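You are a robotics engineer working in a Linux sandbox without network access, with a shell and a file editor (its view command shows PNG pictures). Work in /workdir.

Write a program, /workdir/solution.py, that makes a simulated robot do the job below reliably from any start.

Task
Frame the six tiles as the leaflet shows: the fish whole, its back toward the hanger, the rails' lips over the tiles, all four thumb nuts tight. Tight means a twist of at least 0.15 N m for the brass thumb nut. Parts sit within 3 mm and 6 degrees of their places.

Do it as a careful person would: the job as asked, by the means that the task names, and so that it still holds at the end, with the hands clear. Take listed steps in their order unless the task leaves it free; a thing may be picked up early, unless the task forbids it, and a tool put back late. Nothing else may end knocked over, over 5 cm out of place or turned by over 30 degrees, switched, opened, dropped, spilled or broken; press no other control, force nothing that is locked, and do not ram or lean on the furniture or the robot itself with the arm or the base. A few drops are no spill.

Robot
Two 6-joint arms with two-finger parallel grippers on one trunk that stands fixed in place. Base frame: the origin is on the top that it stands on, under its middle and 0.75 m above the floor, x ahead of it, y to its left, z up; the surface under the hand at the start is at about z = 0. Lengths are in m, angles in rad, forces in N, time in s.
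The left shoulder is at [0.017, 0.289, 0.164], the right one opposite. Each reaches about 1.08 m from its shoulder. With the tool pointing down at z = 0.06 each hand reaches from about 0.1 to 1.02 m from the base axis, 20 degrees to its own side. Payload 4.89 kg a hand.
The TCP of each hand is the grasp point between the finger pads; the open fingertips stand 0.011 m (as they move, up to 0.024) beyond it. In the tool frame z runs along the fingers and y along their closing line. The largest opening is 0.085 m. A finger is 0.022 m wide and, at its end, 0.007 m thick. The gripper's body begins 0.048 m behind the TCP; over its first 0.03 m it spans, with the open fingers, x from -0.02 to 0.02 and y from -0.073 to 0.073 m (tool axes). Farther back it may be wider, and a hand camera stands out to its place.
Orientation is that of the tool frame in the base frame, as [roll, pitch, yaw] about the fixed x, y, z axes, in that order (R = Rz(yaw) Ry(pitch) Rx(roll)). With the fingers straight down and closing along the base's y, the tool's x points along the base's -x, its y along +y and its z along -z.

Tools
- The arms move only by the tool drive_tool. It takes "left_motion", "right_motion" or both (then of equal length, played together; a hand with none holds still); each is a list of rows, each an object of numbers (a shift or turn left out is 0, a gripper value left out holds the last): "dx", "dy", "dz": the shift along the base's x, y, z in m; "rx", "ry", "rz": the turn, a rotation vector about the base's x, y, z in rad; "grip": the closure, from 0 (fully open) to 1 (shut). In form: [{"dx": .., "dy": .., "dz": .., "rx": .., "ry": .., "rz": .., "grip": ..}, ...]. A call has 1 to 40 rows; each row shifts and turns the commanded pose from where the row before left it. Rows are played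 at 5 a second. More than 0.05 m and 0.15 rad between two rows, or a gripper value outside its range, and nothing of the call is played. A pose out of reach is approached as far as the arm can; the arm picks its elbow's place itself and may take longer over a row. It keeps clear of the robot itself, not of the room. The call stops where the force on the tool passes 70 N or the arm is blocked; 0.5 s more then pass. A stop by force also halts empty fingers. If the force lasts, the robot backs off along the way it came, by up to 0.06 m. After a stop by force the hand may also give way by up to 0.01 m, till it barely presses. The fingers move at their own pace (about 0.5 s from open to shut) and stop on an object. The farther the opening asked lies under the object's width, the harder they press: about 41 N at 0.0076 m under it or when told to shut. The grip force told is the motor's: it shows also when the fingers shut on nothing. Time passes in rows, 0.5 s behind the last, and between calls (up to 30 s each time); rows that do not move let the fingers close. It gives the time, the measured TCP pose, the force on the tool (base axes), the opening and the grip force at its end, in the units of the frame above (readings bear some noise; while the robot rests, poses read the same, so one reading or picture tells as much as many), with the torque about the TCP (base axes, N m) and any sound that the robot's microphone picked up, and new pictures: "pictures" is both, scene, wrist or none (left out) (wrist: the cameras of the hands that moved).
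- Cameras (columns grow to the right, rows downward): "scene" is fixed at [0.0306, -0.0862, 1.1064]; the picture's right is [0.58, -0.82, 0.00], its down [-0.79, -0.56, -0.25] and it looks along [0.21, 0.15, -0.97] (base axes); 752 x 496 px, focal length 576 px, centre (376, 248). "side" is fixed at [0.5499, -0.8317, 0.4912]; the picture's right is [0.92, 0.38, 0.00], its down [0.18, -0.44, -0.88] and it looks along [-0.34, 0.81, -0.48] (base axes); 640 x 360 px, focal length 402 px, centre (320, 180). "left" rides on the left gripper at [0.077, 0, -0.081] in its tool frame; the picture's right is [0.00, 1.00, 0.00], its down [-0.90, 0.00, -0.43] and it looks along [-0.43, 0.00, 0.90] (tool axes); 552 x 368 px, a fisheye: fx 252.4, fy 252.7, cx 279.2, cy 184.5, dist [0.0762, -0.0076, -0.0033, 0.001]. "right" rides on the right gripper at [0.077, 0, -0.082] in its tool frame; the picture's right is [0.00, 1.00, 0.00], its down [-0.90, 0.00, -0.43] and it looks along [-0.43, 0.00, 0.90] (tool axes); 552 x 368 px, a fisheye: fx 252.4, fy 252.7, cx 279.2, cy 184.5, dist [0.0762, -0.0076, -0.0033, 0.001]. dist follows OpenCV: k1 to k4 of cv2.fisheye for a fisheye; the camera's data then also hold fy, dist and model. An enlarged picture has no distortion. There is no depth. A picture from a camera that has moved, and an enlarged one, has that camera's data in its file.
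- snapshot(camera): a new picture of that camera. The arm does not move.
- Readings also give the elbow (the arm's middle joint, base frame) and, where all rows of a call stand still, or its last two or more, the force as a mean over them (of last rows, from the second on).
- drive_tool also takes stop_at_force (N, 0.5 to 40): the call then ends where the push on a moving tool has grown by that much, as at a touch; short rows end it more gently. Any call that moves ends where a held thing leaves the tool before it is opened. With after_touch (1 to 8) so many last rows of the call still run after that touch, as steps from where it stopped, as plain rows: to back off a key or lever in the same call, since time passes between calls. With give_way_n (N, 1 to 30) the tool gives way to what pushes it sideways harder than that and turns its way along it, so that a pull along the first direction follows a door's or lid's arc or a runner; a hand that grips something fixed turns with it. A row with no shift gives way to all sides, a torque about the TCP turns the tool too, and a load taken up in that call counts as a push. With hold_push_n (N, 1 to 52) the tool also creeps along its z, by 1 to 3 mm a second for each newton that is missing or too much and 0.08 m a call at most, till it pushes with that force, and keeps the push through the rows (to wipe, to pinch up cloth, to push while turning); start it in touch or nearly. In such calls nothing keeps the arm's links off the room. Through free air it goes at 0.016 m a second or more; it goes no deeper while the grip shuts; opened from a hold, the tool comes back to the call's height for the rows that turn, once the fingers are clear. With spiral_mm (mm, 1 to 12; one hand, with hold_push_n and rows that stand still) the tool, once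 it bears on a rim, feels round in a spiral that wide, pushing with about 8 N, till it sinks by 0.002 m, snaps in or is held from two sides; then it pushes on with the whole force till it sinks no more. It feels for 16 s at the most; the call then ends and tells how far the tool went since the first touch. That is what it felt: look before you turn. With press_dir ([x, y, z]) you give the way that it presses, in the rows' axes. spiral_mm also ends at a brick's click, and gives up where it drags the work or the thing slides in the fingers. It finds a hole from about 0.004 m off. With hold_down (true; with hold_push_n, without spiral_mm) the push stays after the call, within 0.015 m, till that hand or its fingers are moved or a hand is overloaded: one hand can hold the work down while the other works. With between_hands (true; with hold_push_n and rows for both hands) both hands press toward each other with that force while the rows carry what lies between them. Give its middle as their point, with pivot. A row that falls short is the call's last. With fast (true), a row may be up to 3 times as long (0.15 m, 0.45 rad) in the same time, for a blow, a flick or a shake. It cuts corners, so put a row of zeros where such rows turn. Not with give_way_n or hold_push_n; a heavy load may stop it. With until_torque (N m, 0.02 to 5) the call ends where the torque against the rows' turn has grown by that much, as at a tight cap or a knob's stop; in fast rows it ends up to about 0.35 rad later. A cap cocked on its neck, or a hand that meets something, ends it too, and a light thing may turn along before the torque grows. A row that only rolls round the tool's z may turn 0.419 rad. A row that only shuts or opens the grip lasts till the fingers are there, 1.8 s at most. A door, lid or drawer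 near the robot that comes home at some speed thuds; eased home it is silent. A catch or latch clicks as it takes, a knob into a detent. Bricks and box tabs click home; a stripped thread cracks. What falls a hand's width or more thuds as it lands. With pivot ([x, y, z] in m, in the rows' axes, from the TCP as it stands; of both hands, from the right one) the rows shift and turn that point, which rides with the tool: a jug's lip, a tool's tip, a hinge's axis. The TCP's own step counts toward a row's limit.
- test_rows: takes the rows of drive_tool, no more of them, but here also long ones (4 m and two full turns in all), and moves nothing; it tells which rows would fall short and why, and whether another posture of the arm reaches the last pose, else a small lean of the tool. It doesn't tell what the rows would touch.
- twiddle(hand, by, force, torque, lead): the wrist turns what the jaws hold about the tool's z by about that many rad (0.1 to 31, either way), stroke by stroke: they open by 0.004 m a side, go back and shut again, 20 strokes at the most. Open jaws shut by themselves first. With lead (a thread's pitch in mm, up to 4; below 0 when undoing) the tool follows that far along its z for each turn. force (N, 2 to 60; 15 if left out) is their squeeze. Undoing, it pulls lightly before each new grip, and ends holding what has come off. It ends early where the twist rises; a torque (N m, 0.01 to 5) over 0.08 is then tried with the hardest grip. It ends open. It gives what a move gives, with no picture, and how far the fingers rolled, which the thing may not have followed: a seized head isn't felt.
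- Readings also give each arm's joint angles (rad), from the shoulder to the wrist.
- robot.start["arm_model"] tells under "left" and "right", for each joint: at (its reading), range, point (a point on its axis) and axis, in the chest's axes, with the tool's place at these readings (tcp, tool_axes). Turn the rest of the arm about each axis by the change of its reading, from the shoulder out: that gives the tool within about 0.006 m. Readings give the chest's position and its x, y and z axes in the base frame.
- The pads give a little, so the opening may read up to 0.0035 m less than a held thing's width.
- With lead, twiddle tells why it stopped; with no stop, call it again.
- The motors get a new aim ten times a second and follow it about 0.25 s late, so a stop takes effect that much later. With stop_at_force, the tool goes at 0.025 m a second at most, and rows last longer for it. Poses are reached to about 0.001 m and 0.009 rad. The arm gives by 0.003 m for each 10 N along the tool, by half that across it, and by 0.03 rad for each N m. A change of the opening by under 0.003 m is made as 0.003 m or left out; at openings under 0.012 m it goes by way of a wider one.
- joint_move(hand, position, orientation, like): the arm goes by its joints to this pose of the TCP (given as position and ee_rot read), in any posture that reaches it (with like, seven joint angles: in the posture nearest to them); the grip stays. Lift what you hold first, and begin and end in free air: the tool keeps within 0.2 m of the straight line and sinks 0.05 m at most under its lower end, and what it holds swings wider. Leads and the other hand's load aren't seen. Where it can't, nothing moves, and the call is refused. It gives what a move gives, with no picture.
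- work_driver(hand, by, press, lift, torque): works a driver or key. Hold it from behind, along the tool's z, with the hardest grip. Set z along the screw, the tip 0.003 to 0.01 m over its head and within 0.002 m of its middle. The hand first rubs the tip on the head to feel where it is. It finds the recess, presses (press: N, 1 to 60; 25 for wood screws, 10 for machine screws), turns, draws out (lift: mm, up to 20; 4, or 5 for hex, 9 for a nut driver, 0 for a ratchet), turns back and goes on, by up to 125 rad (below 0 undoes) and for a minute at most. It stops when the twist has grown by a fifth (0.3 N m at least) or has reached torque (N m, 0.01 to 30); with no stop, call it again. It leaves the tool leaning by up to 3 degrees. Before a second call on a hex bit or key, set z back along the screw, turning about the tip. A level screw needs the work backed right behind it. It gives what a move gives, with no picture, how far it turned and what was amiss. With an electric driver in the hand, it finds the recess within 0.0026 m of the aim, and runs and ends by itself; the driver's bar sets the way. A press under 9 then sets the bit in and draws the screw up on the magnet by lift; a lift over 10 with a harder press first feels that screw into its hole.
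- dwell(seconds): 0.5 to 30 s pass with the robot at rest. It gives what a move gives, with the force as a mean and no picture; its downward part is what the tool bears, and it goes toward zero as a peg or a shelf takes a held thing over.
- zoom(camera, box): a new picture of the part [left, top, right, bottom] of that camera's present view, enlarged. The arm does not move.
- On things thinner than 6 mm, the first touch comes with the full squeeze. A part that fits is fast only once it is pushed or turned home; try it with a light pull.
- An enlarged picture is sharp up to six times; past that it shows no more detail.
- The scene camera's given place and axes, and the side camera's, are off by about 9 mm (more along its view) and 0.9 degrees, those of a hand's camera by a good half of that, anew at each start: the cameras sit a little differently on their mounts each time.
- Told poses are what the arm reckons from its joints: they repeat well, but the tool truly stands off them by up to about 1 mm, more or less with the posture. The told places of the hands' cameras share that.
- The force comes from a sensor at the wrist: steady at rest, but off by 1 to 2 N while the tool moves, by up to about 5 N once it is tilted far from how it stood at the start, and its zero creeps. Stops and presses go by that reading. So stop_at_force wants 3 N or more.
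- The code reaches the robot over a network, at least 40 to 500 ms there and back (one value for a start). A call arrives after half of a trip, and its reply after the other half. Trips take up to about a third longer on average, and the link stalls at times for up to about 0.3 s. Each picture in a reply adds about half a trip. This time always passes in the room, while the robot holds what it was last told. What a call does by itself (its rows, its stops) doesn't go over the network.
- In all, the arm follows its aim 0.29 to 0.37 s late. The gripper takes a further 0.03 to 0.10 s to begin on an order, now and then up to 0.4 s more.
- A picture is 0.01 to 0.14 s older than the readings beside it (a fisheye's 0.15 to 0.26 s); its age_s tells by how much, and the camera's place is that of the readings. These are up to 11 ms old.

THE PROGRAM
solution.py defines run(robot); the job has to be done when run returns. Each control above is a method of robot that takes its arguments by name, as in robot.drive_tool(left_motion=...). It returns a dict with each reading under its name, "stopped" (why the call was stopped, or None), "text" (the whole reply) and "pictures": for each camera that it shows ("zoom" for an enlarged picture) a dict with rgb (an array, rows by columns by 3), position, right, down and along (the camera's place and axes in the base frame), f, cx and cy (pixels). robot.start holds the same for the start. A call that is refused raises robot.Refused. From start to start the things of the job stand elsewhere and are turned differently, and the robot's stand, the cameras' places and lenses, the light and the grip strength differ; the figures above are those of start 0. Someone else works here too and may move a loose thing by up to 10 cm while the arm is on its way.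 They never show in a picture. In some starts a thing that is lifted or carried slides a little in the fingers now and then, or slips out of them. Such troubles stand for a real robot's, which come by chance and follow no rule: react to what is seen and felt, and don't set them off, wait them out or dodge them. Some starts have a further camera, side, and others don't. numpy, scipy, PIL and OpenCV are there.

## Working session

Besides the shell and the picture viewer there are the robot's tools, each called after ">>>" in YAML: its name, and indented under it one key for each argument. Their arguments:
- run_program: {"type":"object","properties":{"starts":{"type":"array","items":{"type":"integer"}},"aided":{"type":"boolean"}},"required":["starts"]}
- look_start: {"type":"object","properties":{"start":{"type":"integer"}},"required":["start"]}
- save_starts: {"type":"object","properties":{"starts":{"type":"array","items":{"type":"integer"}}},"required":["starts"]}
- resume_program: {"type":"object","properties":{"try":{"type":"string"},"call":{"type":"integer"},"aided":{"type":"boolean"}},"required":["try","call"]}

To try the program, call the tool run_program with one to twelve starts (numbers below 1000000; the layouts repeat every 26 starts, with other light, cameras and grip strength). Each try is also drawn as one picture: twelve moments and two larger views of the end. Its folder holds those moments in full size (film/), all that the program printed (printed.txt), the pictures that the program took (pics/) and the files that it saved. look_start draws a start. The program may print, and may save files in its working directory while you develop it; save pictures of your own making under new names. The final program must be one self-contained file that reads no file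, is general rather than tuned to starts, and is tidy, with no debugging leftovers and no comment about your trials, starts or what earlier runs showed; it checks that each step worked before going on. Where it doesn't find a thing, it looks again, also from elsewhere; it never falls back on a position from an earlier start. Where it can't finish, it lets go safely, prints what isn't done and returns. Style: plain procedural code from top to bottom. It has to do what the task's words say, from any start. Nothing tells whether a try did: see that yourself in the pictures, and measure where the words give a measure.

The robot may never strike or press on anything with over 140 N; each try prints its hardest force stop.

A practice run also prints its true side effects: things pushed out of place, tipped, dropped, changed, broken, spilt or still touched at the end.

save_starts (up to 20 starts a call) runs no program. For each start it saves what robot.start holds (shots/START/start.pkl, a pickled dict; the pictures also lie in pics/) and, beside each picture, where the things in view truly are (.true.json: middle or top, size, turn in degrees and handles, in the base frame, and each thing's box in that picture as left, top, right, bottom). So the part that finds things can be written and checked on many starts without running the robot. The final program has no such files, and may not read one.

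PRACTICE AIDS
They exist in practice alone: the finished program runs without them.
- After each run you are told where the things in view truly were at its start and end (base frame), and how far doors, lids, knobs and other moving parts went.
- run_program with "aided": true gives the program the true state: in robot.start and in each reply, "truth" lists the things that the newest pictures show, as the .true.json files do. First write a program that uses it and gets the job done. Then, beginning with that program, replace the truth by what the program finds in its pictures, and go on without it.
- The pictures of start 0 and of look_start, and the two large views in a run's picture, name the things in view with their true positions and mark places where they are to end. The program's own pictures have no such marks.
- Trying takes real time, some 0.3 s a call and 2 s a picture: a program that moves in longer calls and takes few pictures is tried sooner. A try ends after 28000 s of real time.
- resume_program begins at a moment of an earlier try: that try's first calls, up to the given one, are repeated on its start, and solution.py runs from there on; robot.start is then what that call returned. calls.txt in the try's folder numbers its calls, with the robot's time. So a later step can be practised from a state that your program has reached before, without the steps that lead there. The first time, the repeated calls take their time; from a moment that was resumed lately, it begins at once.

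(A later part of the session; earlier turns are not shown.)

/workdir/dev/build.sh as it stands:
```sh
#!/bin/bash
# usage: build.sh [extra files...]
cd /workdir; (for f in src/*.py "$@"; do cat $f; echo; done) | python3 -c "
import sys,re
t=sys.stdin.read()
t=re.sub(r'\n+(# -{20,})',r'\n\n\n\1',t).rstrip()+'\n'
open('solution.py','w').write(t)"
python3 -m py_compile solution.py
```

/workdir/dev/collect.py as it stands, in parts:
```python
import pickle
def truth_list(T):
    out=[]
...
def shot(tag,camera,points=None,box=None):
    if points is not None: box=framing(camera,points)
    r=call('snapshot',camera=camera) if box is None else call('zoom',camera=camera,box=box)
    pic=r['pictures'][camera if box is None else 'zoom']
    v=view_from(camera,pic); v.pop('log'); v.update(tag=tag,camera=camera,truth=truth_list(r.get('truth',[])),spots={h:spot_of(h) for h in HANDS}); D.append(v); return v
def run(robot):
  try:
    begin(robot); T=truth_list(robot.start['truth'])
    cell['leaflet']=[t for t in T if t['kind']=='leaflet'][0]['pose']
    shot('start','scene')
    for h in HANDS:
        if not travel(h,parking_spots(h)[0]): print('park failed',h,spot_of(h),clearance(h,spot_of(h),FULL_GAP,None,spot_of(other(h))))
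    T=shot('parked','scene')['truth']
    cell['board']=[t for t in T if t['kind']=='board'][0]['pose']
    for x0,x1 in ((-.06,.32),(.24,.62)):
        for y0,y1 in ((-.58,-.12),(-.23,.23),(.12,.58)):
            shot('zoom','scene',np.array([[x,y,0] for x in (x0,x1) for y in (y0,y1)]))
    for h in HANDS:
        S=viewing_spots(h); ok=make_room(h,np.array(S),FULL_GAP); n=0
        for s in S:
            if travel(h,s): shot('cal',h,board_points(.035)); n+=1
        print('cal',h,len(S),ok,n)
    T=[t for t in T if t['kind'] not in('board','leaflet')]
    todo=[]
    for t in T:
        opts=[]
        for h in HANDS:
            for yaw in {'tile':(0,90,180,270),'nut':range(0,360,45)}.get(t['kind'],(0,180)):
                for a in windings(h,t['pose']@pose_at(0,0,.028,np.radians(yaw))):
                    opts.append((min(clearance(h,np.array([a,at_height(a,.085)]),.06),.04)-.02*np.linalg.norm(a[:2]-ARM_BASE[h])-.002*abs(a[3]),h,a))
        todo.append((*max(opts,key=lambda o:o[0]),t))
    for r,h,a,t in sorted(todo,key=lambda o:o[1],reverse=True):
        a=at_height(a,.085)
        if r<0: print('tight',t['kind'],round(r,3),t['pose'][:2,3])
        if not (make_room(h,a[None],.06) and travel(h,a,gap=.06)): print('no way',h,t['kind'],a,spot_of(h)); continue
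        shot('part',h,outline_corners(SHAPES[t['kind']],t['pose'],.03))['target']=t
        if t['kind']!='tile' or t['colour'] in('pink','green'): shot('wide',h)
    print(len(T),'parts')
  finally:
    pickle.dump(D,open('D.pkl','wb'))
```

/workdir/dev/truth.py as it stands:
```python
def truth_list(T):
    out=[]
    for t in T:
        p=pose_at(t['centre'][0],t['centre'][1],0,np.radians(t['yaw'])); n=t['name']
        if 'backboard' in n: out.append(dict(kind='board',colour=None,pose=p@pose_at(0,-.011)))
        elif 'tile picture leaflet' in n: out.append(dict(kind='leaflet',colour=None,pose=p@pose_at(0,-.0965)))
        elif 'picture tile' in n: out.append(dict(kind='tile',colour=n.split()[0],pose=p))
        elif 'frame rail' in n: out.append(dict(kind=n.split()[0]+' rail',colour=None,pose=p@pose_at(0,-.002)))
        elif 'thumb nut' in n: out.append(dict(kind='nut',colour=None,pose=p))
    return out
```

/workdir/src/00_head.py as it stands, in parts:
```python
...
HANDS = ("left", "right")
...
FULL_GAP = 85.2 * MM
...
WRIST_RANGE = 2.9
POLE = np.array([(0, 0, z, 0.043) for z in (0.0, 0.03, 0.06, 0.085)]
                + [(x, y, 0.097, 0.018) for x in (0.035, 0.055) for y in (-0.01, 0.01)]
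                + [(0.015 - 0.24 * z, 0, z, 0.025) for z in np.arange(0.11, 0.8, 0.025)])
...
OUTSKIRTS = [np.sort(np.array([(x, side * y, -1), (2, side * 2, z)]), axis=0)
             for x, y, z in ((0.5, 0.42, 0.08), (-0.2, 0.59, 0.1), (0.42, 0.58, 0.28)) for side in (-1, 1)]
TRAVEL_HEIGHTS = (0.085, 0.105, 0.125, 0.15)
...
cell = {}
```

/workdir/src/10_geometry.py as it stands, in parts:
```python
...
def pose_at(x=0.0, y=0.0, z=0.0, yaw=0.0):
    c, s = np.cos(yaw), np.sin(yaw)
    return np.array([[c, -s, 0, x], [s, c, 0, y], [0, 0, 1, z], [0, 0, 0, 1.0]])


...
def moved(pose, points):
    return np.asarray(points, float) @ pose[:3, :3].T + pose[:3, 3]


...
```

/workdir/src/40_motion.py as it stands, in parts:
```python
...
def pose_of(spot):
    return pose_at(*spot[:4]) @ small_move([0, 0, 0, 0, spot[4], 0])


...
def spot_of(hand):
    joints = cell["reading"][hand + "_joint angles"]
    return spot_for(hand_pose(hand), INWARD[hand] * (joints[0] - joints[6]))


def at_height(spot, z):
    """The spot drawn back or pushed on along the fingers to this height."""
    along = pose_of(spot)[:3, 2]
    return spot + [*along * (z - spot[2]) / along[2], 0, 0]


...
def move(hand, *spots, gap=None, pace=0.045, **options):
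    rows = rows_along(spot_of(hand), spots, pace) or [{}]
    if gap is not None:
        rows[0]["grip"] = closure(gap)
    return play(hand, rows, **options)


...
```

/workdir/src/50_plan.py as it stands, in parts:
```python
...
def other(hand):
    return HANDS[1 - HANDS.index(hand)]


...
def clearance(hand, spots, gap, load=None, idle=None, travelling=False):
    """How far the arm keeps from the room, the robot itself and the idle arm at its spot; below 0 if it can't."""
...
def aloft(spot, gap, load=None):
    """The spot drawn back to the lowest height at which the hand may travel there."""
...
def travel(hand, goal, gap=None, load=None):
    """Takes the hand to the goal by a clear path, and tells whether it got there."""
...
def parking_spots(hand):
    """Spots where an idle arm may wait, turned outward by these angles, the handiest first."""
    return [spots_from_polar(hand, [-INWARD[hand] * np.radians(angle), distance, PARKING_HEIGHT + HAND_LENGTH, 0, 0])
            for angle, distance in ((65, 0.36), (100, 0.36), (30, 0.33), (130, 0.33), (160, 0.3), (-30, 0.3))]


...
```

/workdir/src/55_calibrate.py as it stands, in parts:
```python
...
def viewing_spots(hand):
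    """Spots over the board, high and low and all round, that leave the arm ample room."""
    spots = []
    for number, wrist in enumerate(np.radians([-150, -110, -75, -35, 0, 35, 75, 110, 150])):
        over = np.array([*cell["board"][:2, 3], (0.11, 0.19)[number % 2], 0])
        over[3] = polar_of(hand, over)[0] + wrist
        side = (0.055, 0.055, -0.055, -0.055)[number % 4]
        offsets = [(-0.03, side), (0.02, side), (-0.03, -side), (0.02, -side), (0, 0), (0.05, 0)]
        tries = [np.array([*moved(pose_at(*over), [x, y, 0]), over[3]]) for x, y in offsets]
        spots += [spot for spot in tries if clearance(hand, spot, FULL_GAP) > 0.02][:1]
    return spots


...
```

View /workdir/tmp/a.png

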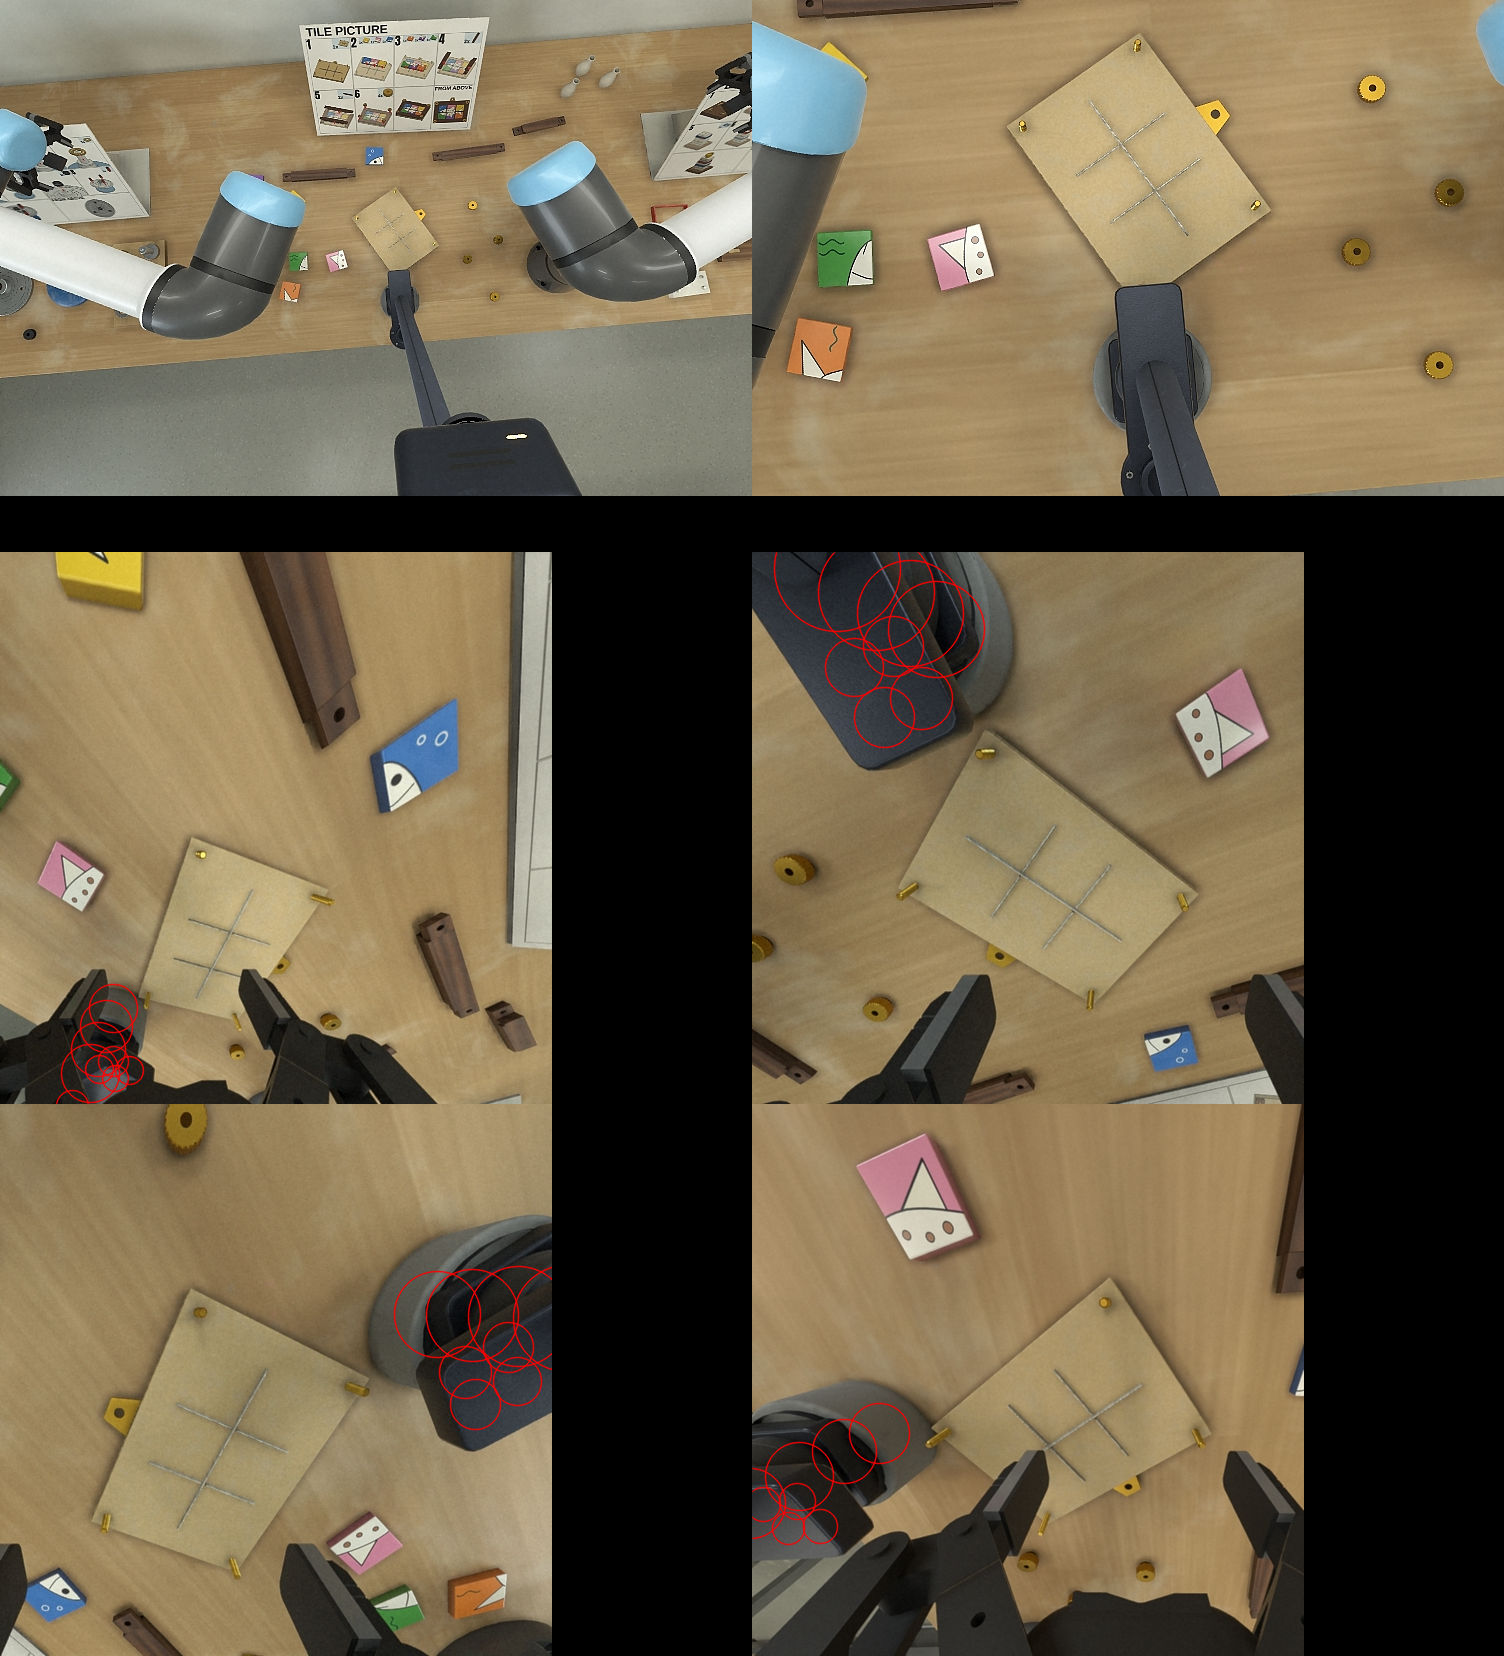

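```bash
cd /workdir && python3 - <<'EOF'
p='dev/collect.py'; t=open(p).read()
t=t[t.index('D=[]'):]
t='import pickle\n'+t
t=t.replace("""    cell['leaflet']=[t for t in T if t['kind']=='leaflet'][0]['pose']
    shot('start','scene')
    for h in HANDS:
        if not travel(h,parking_spots(h)[0]): print('park failed',h,spot_of(h),clearance(h,spot_of(h),FULL_GAP,None,spot_of(other(h))))
""","""    cell['leaflet']=([t['pose'] for t in T if t['kind']=='leaflet']+[pose_at(.47,0,0,-np.pi/2)])[0]
    shot('start','scene'); shot('start','left'); shot('start','right')
    for h in HANDS:
        s=spot_of(h); move(h,np.array([min(s[0],.38),*s[1:]]))
    for k in (2,0,1):
      for h in HANDS:
        if not travel(h,parking_spots(h)[k]): print('park failed',h,k)
      shot('park%d'%k,'scene')
""")
t=t.replace("pose_at(0,0,.028,np.radians(yaw))","pose_at(0,0,.085,np.radians(yaw))").replace("np.array([a,at_height(a,.085)]),.06)","a,.06)")
t=t.replace("a=at_height(a,.085)\n        if r<0: print('tight',t['kind'],round(r,3),t['pose'][:2,3])","a=aloft(a,.06)").replace("print('no way',h,t['kind'],a,spot_of(h))","print('no way',h,t['kind'])")
t=t.replace("        print('cal',h,len(S),ok,n)","        if n<7: print('cal',h,len(S),ok,n)").replace("    print(len(T),'parts')\n","")
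open(p,'w').write(t)
p='src/55_calibrate.py'; t=open(p).read()
t=t.replace("(0.11, 0.19)[number % 2], 0])","(0.11, 0.19)[number % 2], 0, 0])").replace("tries = [np.array([*moved(pose_at(*over), [x, y, 0]), over[3]]) for x, y in offsets]","tries = [np.array([*moved(pose_of(over), [x, y, 0]), *over[3:]]) for x, y in offsets]")
open(p,'w').write(t)
p='src/00_head.py'; t=open(p).read()
t=t.replace("((0.5, 0.42, 0.08), (-0.2, 0.59, 0.1), (0.42, 0.58, 0.28))","((0.5, 0.42, 0.08), (-0.2, 0.59, 0.1), (0.2, 0.6, 0.28))")
t=t.replace("(0, 0, z, 0.043) for z in (0.0, 0.03, 0.06, 0.085)","(0, 0, z, 0.056) for z in (0.0, 0.03, 0.06, 0.085)").replace("(x, y, 0.097, 0.018) for x in (0.035, 0.055) for y in (-0.01, 0.01)","(x, y, 0.105, 0.024) for x in (0.035, 0.058) for y in (-0.012, 0.012)")
open(p,'w').write(t)
EOF
dev/build.sh dev/truth.py dev/collect.py
```

```text
(no output)
```

>>> run_program:
  starts: [4,5,13,15,16,18,20]
  aided: true

```text
start 4: the program ran to its end; ended at 179 s after 101 calls; force stops 0; side effects: none; picture: runs/016_start4/film.png
truly, at the start (base frame, m): picture backboard middle [0.266, 0.02, 0.019], turned -90.0 degrees; blue picture tile middle [0.019, 0.213, 0.005], turned 136.0 degrees; pink picture tile middle [0.089, 0.054, 0.005], turned -165.0 degrees; yellow picture tile middle [0.329, 0.255, 0.005], turned 156.0 degrees; green picture tile middle [0.249, 0.434, 0.005], turned 44.0 degrees; purple picture tile middle [0.19, 0.269, 0.005], turned 58.0 degrees; orange picture tile middle [0.464, 0.299, 0.005], turned -150.0 degrees; short frame rail middle [-0.015, -0.192, 0.008], turned -64.0 degrees; long frame rail middle [0.291, 0.161, 0.008], turned 177.0 degrees; short frame rail middle [0.119, -0.129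, 0.008], turned 0.0 degrees; long frame rail middle [0.413, -0.045, 0.008], turned 108.0 degrees; brass thumb nut middle [0.133, -0.03, 0.007], turned 109.0 degrees; brass thumb nut middle [0.196, -0.384, 0.007], turned -162.0 degrees; brass thumb nut middle [0.27, -0.352, 0.007], turned -158.0 degrees; brass thumb nut middle [0.311, -0.245, 0.007], turned 63.0 degrees; unfired bud vase middle [0.53, -0.46, 0.038], turned -90.0 degrees
truly, at the end (base frame, m): picture backboard middle [0.266, 0.02, 0.019], turned -90.0 degrees; blue picture tile middle [0.019, 0.213, 0.005], turned 136.0 degrees; pink picture tile middle [0.089, 0.054, 0.005], turned -165.0 degrees; yellow picture tile middle [0.329, 0.255, 0.005], turned 156.0 degrees; green picture tile middle [0.249, 0.434, 0.005], turned 44.0 degrees; purple picture tile middle [0.19, 0.269, 0.005], turned 58.0 degrees; orange picture tile middle [0.464, 0.299, 0.005], turned -150.0 degrees; short frame rail middle [-0.015, -0.192, 0.008], turned -64.0 degrees; long frame rail middle [0.291, 0.161, 0.008], turned 177.0 degrees; short frame rail middle [0.119, -0.129, 0.008], turned 0.0 degrees; long frame rail middle [0.413, -0.045, 0.008], turned 108.0 degrees; brass thumb nut middle [0.133, -0.03, 0.007], turned 109.0 degrees; brass thumb nut middle [0.196, -0.384, 0.007], turned -162.0 degrees; brass thumb nut middle [0.27, -0.352, 0.007], turned -158.0 degrees; brass thumb nut middle [0.311, -0.245, 0.007], turned 63.0 degrees; red mould hoop middle [0.165, -0.69, 0.007], turned -92.0 degrees
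no way right tile

start 5: the program ran to its end; ended at 147 s after 97 calls; force stops 0; side effects: none; picture: runs/016_start5/film.png
truly, at the start (base frame, m): picture backboard middle [0.294, -0.039, 0.019], turned -83.0 degrees; blue picture tile middle [0.445, 0.045, 0.005], turned 172.0 degrees; pink picture tile middle [0.179, 0.125, 0.005], turned -108.0 degrees; yellow picture tile middle [0.094, 0.174, 0.005], turned 36.0 degrees; green picture tile middle [0.381, 0.298, 0.005], turned -49.0 degrees; purple picture tile middle [0.221, 0.256, 0.005], turned -100.0 degrees; orange picture tile middle [0.222, 0.342, 0.005], turned 53.0 degrees; short frame rail middle [0.336, -0.209, 0.008], turned -1.0 degrees; long frame rail middle [0.463, 0.317, 0.008], turned -90.0 degrees; short frame rail middle [0.172, -0.233, 0.008], turned -171.0 degrees; long frame rail middle [0.408, -0.397, 0.008], turned 163.0 degrees; brass thumb nut middle [0.146, -0.086, 0.007], turned 96.0 degrees; brass thumb nut middle [0.191, -0.376, 0.007], turned -119.0 degrees; brass thumb nut middle [0.079, -0.023, 0.007], turned 130.0 degrees; brass thumb nut middle [0.425, -0.305, 0.007], turned 32.0 degrees; tile picture leaflet middle [0.622, -0.094, 0.133], turned -89.0 degrees
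truly, at the end (base frame, m): picture backboard middle [0.294, -0.039, 0.019], turned -83.0 degrees; blue picture tile middle [0.445, 0.045, 0.005], turned 172.0 degrees; pink picture tile middle [0.179, 0.125, 0.005], turned -108.0 degrees; yellow picture tile middle [0.094, 0.174, 0.005], turned 36.0 degrees; green picture tile middle [0.381, 0.298, 0.005], turned -49.0 degrees; purple picture tile middle [0.221, 0.256, 0.005], turned -100.0 degrees; orange picture tile middle [0.222, 0.342, 0.005], turned 53.0 degrees; short frame rail middle [0.336, -0.209, 0.008], turned -1.0 degrees; long frame rail middle [0.463, 0.317, 0.008], turned -90.0 degrees; short frame rail middle [0.172, -0.233, 0.008], turned -171.0 degrees; long frame rail middle [0.408, -0.397, 0.008], turned 163.0 degrees; brass thumb nut middle [0.146, -0.086, 0.007], turned 96.0 degrees; brass thumb nut middle [0.191, -0.376, 0.007], turned -119.0 degrees; brass thumb nut middle [0.425, -0.305, 0.007], turned 32.0 degrees; red mould hoop middle [0.215, -0.74, 0.007], turned -92.0 degrees; blue mould hoop middle [0.125, -0.74, 0.007], turned -92.0 degrees
no way right nut

start 13: the program ran to its end; ended at 139 s after 96 calls; force stops 0; side effects: none; picture: runs/016_start13/film.png
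truly, at the start (base frame, m): picture backboard middle [0.316, 0.02, 0.019], turned -90.0 degrees; blue picture tile middle [0.319, 0.228, 0.005], turned -111.0 degrees; pink picture tile middle [0.206, 0.375, 0.005], turned -151.0 degrees; yellow picture tile middle [0.099, -0.026, 0.005], turned 79.0 degrees; green picture tile middle [0.435, 0.358, 0.005], turned -148.0 degrees; purple picture tile middle [0.332, 0.345, 0.005], turned 5.0 degrees; orange picture tile middle [0.141, 0.136, 0.005], turned -150.0 degrees; short frame rail middle [0.303, -0.171, 0.008], turned 33.0 degrees; long frame rail middle [0.484, 0.11, 0.008], turned -91.0 degrees; short frame rail middle [0.158, -0.144, 0.008], turned 83.0 degrees; long frame rail middle [0.455, -0.311, 0.008], turned 87.0 degrees; brass thumb nut middle [0.398, -0.303, 0.007], turned -136.0 degrees; brass thumb nut middle [0.335, -0.382, 0.007], turned 133.0 degrees; brass thumb nut middle [0.406, -0.179, 0.007], turned -158.0 degrees; brass thumb nut middle [0.172, -0.291, 0.007], turned 123.0 degrees; unfired bud vase middle [0.64, -0.51, 0.038], turned -90.0 degrees
truly, at the end (base frame, m): picture backboard middle [0.316, 0.02, 0.019], turned -90.0 degrees; blue picture tile middle [0.319, 0.228, 0.005], turned -111.0 degrees; pink picture tile middle [0.206, 0.375, 0.005], turned -151.0 degrees; yellow picture tile middle [0.099, -0.026, 0.005], turned 79.0 degrees; green picture tile middle [0.435, 0.358, 0.005], turned -148.0 degrees; purple picture tile middle [0.332, 0.345, 0.005], turned 5.0 degrees; orange picture tile middle [0.141, 0.136, 0.005], turned -150.0 degrees; short frame rail middle [0.303, -0.171, 0.008], turned 33.0 degrees; long frame rail middle [0.484, 0.11, 0.008], turned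 -91.0 degrees; short frame rail middle [0.158, -0.144, 0.008], turned 83.0 degrees; long frame rail middle [0.455, -0.311, 0.008], turned 87.0 degrees; brass thumb nut middle [0.398, -0.303, 0.007], turned -136.0 degrees; brass thumb nut middle [0.335, -0.382, 0.007], turned 133.0 degrees; brass thumb nut middle [0.406, -0.179, 0.007], turned -158.0 degrees; brass thumb nut middle [0.172, -0.291, 0.007], turned 123.0 degrees; plaster mould foot middle [0.03, -0.7, 0.013], turned -87.0 degrees
no way left long rail

start 15: the program ran to its end; ended at 144 s after 100 calls; force stops 0; side effects: none; picture: runs/016_start15/film.png
truly, at the start (base frame, m): picture backboard middle [0.3, -0.031, 0.019], turned -92.0 degrees; blue picture tile middle [0.365, 0.272, 0.005], turned 14.0 degrees; pink picture tile middle [0.114, -0.046, 0.005], turned 92.0 degrees; yellow picture tile middle [0.087, 0.073, 0.005], turned 119.0 degrees; green picture tile middle [0.348, 0.352, 0.005], turned 39.0 degrees; purple picture tile middle [0.225, 0.289, 0.005], turned -32.0 degrees; orange picture tile middle [0.258, 0.181, 0.005], turned 103.0 degrees; short frame rail middle [0.482, -0.099, 0.008], turned -96.0 degrees; long frame rail middle [0.453, 0.123, 0.008], turned -108.0 degrees; short frame rail middle [0.142, -0.19, 0.008], turned -13.0 degrees; long frame rail middle [0.383, -0.258, 0.008], turned 65.0 degrees; brass thumb nut middle [0.542, -0.292, 0.007], turned -62.0 degrees; brass thumb nut middle [0.287, -0.264, 0.007], turned 41.0 degrees; brass thumb nut middle [0.164, -0.286, 0.007], turned 12.0 degrees; brass thumb nut middle [0.174, -0.112, 0.007], turned -68.0 degrees; tile picture leaflet middle [0.628, -0.027, 0.133], turned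 -89.0 degrees
truly, at the end (base frame, m): picture backboard middle [0.3, -0.031, 0.019], turned -92.0 degrees; blue picture tile middle [0.365, 0.272, 0.005], turned 14.0 degrees; pink picture tile middle [0.114, -0.046, 0.005], turned 92.0 degrees; yellow picture tile middle [0.087, 0.073, 0.005], turned 119.0 degrees; green picture tile middle [0.348, 0.352, 0.005], turned 39.0 degrees; purple picture tile middle [0.225, 0.289, 0.005], turned -32.0 degrees; orange picture tile middle [0.258, 0.181, 0.005], turned 103.0 degrees; short frame rail middle [0.482, -0.099, 0.008], turned -96.0 degrees; long frame rail middle [0.453, 0.123, 0.008], turned -108.0 degrees; short frame rail middle [0.142, -0.19, 0.008], turned -13.0 degrees; long frame rail middle [0.383, -0.258, 0.008], turned 65.0 degrees; brass thumb nut middle [0.542, -0.292, 0.007], turned -62.0 degrees; brass thumb nut middle [0.287, -0.264, 0.007], turned 41.0 degrees; brass thumb nut middle [0.164, -0.286, 0.007], turned 12.0 degrees; brass thumb nut middle [0.174, -0.112, 0.007], turned -68.0 degrees; plaster mould foot middle [0.03, -0.75, 0.013], turned -87.0 degrees

start 16: the program ran to its end; ended at 125 s after 97 calls; force stops 0; side effects: none; picture: runs/016_start16/film.png
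truly, at the start (base frame, m): picture backboard middle [0.355, 0.051, 0.019], turned 93.0 degrees; blue picture tile middle [0.333, 0.447, 0.005], turned 51.0 degrees; pink picture tile middle [0.109, -0.023, 0.005], turned -4.0 degrees; yellow picture tile middle [0.321, 0.361, 0.005], turned -114.0 degrees; green picture tile middle [0.18, 0.418, 0.005], turned 151.0 degrees; purple picture tile middle [0.176, 0.229, 0.005], turned 71.0 degrees; orange picture tile middle [0.506, 0.358, 0.005], turned -35.0 degrees; short frame rail middle [0.331, -0.082, 0.008], turned -2.0 degrees; long frame rail middle [0.387, 0.269, 0.008], turned -16.0 degrees; short frame rail middle [0.16, -0.192, 0.008], turned -12.0 degrees; long frame rail middle [0.394, -0.253, 0.008], turned 71.0 degrees; brass thumb nut middle [0.18, -0.291, 0.007], turned 95.0 degrees; brass thumb nut middle [0.311, -0.143, 0.007], turned -11.0 degrees; brass thumb nut middle [0.182, -0.02, 0.007], turned -96.0 degrees; brass thumb nut middle [0.233, -0.402, 0.007], turned 51.0 degrees; tile picture leaflet middle [0.611, 0.069, 0.133], turned -89.0 degrees
truly, at the end (base frame, m): picture backboard middle [0.355, 0.051, 0.019], turned 93.0 degrees; blue picture tile middle [0.333, 0.447, 0.005], turned 51.0 degrees; pink picture tile middle [0.109, -0.023, 0.005], turned -4.0 degrees; yellow picture tile middle [0.321, 0.361, 0.005], turned -114.0 degrees; green picture tile middle [0.18, 0.418, 0.005], turned 151.0 degrees; purple picture tile middle [0.176, 0.229, 0.005], turned 71.0 degrees; orange picture tile middle [0.506, 0.358, 0.005], turned -35.0 degrees; short frame rail middle [0.231, -0.086, 0.008], turned -2.0 degrees; long frame rail middle [0.387, 0.269, 0.008], turned -16.0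 degrees; short frame rail middle [0.16, -0.192, 0.008], turned -12.0 degrees; long frame rail middle [0.394, -0.253, 0.008], turned 71.0 degrees; brass thumb nut middle [0.18, -0.291, 0.007], turned 95.0 degrees; brass thumb nut middle [0.311, -0.143, 0.007], turned -11.0 degrees; brass thumb nut middle [0.182, -0.02, 0.007], turned -96.0 degrees; brass thumb nut middle [0.233, -0.402, 0.007], turned 51.0 degrees; red mould hoop middle [0.215, -0.64, 0.007], turned -92.0 degrees
no way right tile

start 18: the program ran to its end; ended at 123 s after 92 calls; force stops 0; side effects: none; picture: runs/016_start18/film.png
truly, at the start (base frame, m): picture backboard middle [0.277, 0.025, 0.019], turned -87.0 degrees; blue picture tile middle [0.413, 0.161, 0.005], turned 78.0 degrees; pink picture tile middle [0.135, -0.045, 0.005], turned -131.0 degrees; yellow picture tile middle [0.134, 0.107, 0.005], turned 35.0 degrees; green picture tile middle [0.488, 0.249, 0.005], turned 121.0 degrees; purple picture tile middle [0.083, 0.247, 0.005], turned 52.0 degrees; orange picture tile middle [0.315, 0.18, 0.005], turned 31.0 degrees; short frame rail middle [0.1, -0.279, 0.008], turned 140.0 degrees; long frame rail middle [0.33, 0.42, 0.008], turned -124.0 degrees; short frame rail middle [0.379, -0.353, 0.008], turned -30.0 degrees; long frame rail middle [0.365, -0.158, 0.008], turned 35.0 degrees; brass thumb nut middle [0.198, -0.429, 0.007], turned 101.0 degrees; brass thumb nut middle [0.176, -0.18, 0.007], turned -171.0 degrees; brass thumb nut middle [0.093, -0.131, 0.007], turned -33.0 degrees; brass thumb nut middle [0.226, -0.113, 0.007], turned -62.0 degrees; tile picture leaflet middle [0.572, -0.023, 0.133], turned -91.0 degrees
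truly, at the end (base frame, m): picture backboard middle [0.277, 0.025, 0.019], turned -87.0 degrees; blue picture tile middle [0.413, 0.161, 0.005], turned 78.0 degrees; pink picture tile middle [0.135, -0.045, 0.005], turned -131.0 degrees; yellow picture tile middle [0.134, 0.107, 0.005], turned 35.0 degrees; green picture tile middle [0.488, 0.249, 0.005], turned 121.0 degrees; purple picture tile middle [0.083, 0.247, 0.005], turned 52.0 degrees; orange picture tile middle [0.315, 0.18, 0.005], turned 31.0 degrees; short frame rail middle [0.1, -0.279, 0.008], turned 140.0 degrees; long frame rail middle [0.33, 0.42, 0.008], turned -124.0 degrees; short frame rail middle [0.379, -0.353, 0.008], turned -30.0 degrees; long frame rail middle [0.365, -0.158, 0.008], turned 35.0 degrees; brass thumb nut middle [0.198, -0.429, 0.007], turned 101.0 degrees; brass thumb nut middle [0.176, -0.18, 0.007], turned -171.0 degrees; brass thumb nut middle [0.093, -0.131, 0.007], turned -33.0 degrees; brass thumb nut middle [0.226, -0.113, 0.007], turned -62.0 degrees; steel spindle middle [0.183, 0.689, 0.041], turned 90.0 degrees
no way left nut

start 20: the program ran to its end; ended at 128 s after 98 calls; force stops 0; side effects: none; picture: runs/016_start20/film.png
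truly, at the start (base frame, m): picture backboard middle [0.316, -0.03, 0.019], turned -90.0 degrees; blue picture tile middle [0.465, -0.027, 0.005], turned -150.0 degrees; pink picture tile middle [0.137, -0.084, 0.005], turned 145.0 degrees; yellow picture tile middle [0.259, 0.174, 0.005], turned 54.0 degrees; green picture tile middle [0.305, 0.265, 0.005], turned 46.0 degrees; purple picture tile middle [0.171, 0.067, 0.005], turned 57.0 degrees; orange picture tile middle [0.354, 0.176, 0.005], turned -31.0 degrees; short frame rail middle [0.338, -0.253, 0.008], turned 80.0 degrees; long frame rail middle [0.445, 0.189, 0.008], turned -94.0 degrees; short frame rail middle [0.101, -0.274, 0.008], turned -30.0 degrees; long frame rail middle [0.433, -0.18, 0.008], turned 90.0 degrees; brass thumb nut middle [0.31, -0.385, 0.007], turned 121.0 degrees; brass thumb nut middle [0.496, -0.324, 0.007], turned -20.0 degrees; brass thumb nut middle [0.458, -0.436, 0.007], turned 151.0 degrees; brass thumb nut middle [0.36, -0.373, 0.007], turned 163.0 degrees; tile picture leaflet middle [0.616, -0.057, 0.133], turned -88.0 degrees
truly, at the end (base frame, m): picture backboard middle [0.316, -0.03, 0.019], turned -90.0 degrees; blue picture tile middle [0.465, -0.027, 0.005], turned -150.0 degrees; pink picture tile middle [0.137, -0.084, 0.005], turned 145.0 degrees; yellow picture tile middle [0.259, 0.174, 0.005], turned 54.0 degrees; green picture tile middle [0.305, 0.265, 0.005], turned 46.0 degrees; purple picture tile middle [0.171, 0.067, 0.005], turned 57.0 degrees; orange picture tile middle [0.354, 0.176, 0.005], turned -31.0 degrees; short frame rail middle [0.338, -0.253, 0.008], turned 80.0 degrees; long frame rail middle [0.445, 0.189, 0.008],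 turned -94.0 degrees; short frame rail middle [0.101, -0.274, 0.008], turned -30.0 degrees; long frame rail middle [0.433, -0.18, 0.008], turned 90.0 degrees; brass thumb nut middle [0.31, -0.385, 0.007], turned 121.0 degrees; brass thumb nut middle [0.496, -0.324, 0.007], turned -20.0 degrees; brass thumb nut middle [0.458, -0.436, 0.007], turned 151.0 degrees; brass thumb nut middle [0.36, -0.373, 0.007], turned 163.0 degrees; blue mould hoop middle [0.125, -0.74, 0.007], turned -92.0 degrees
```

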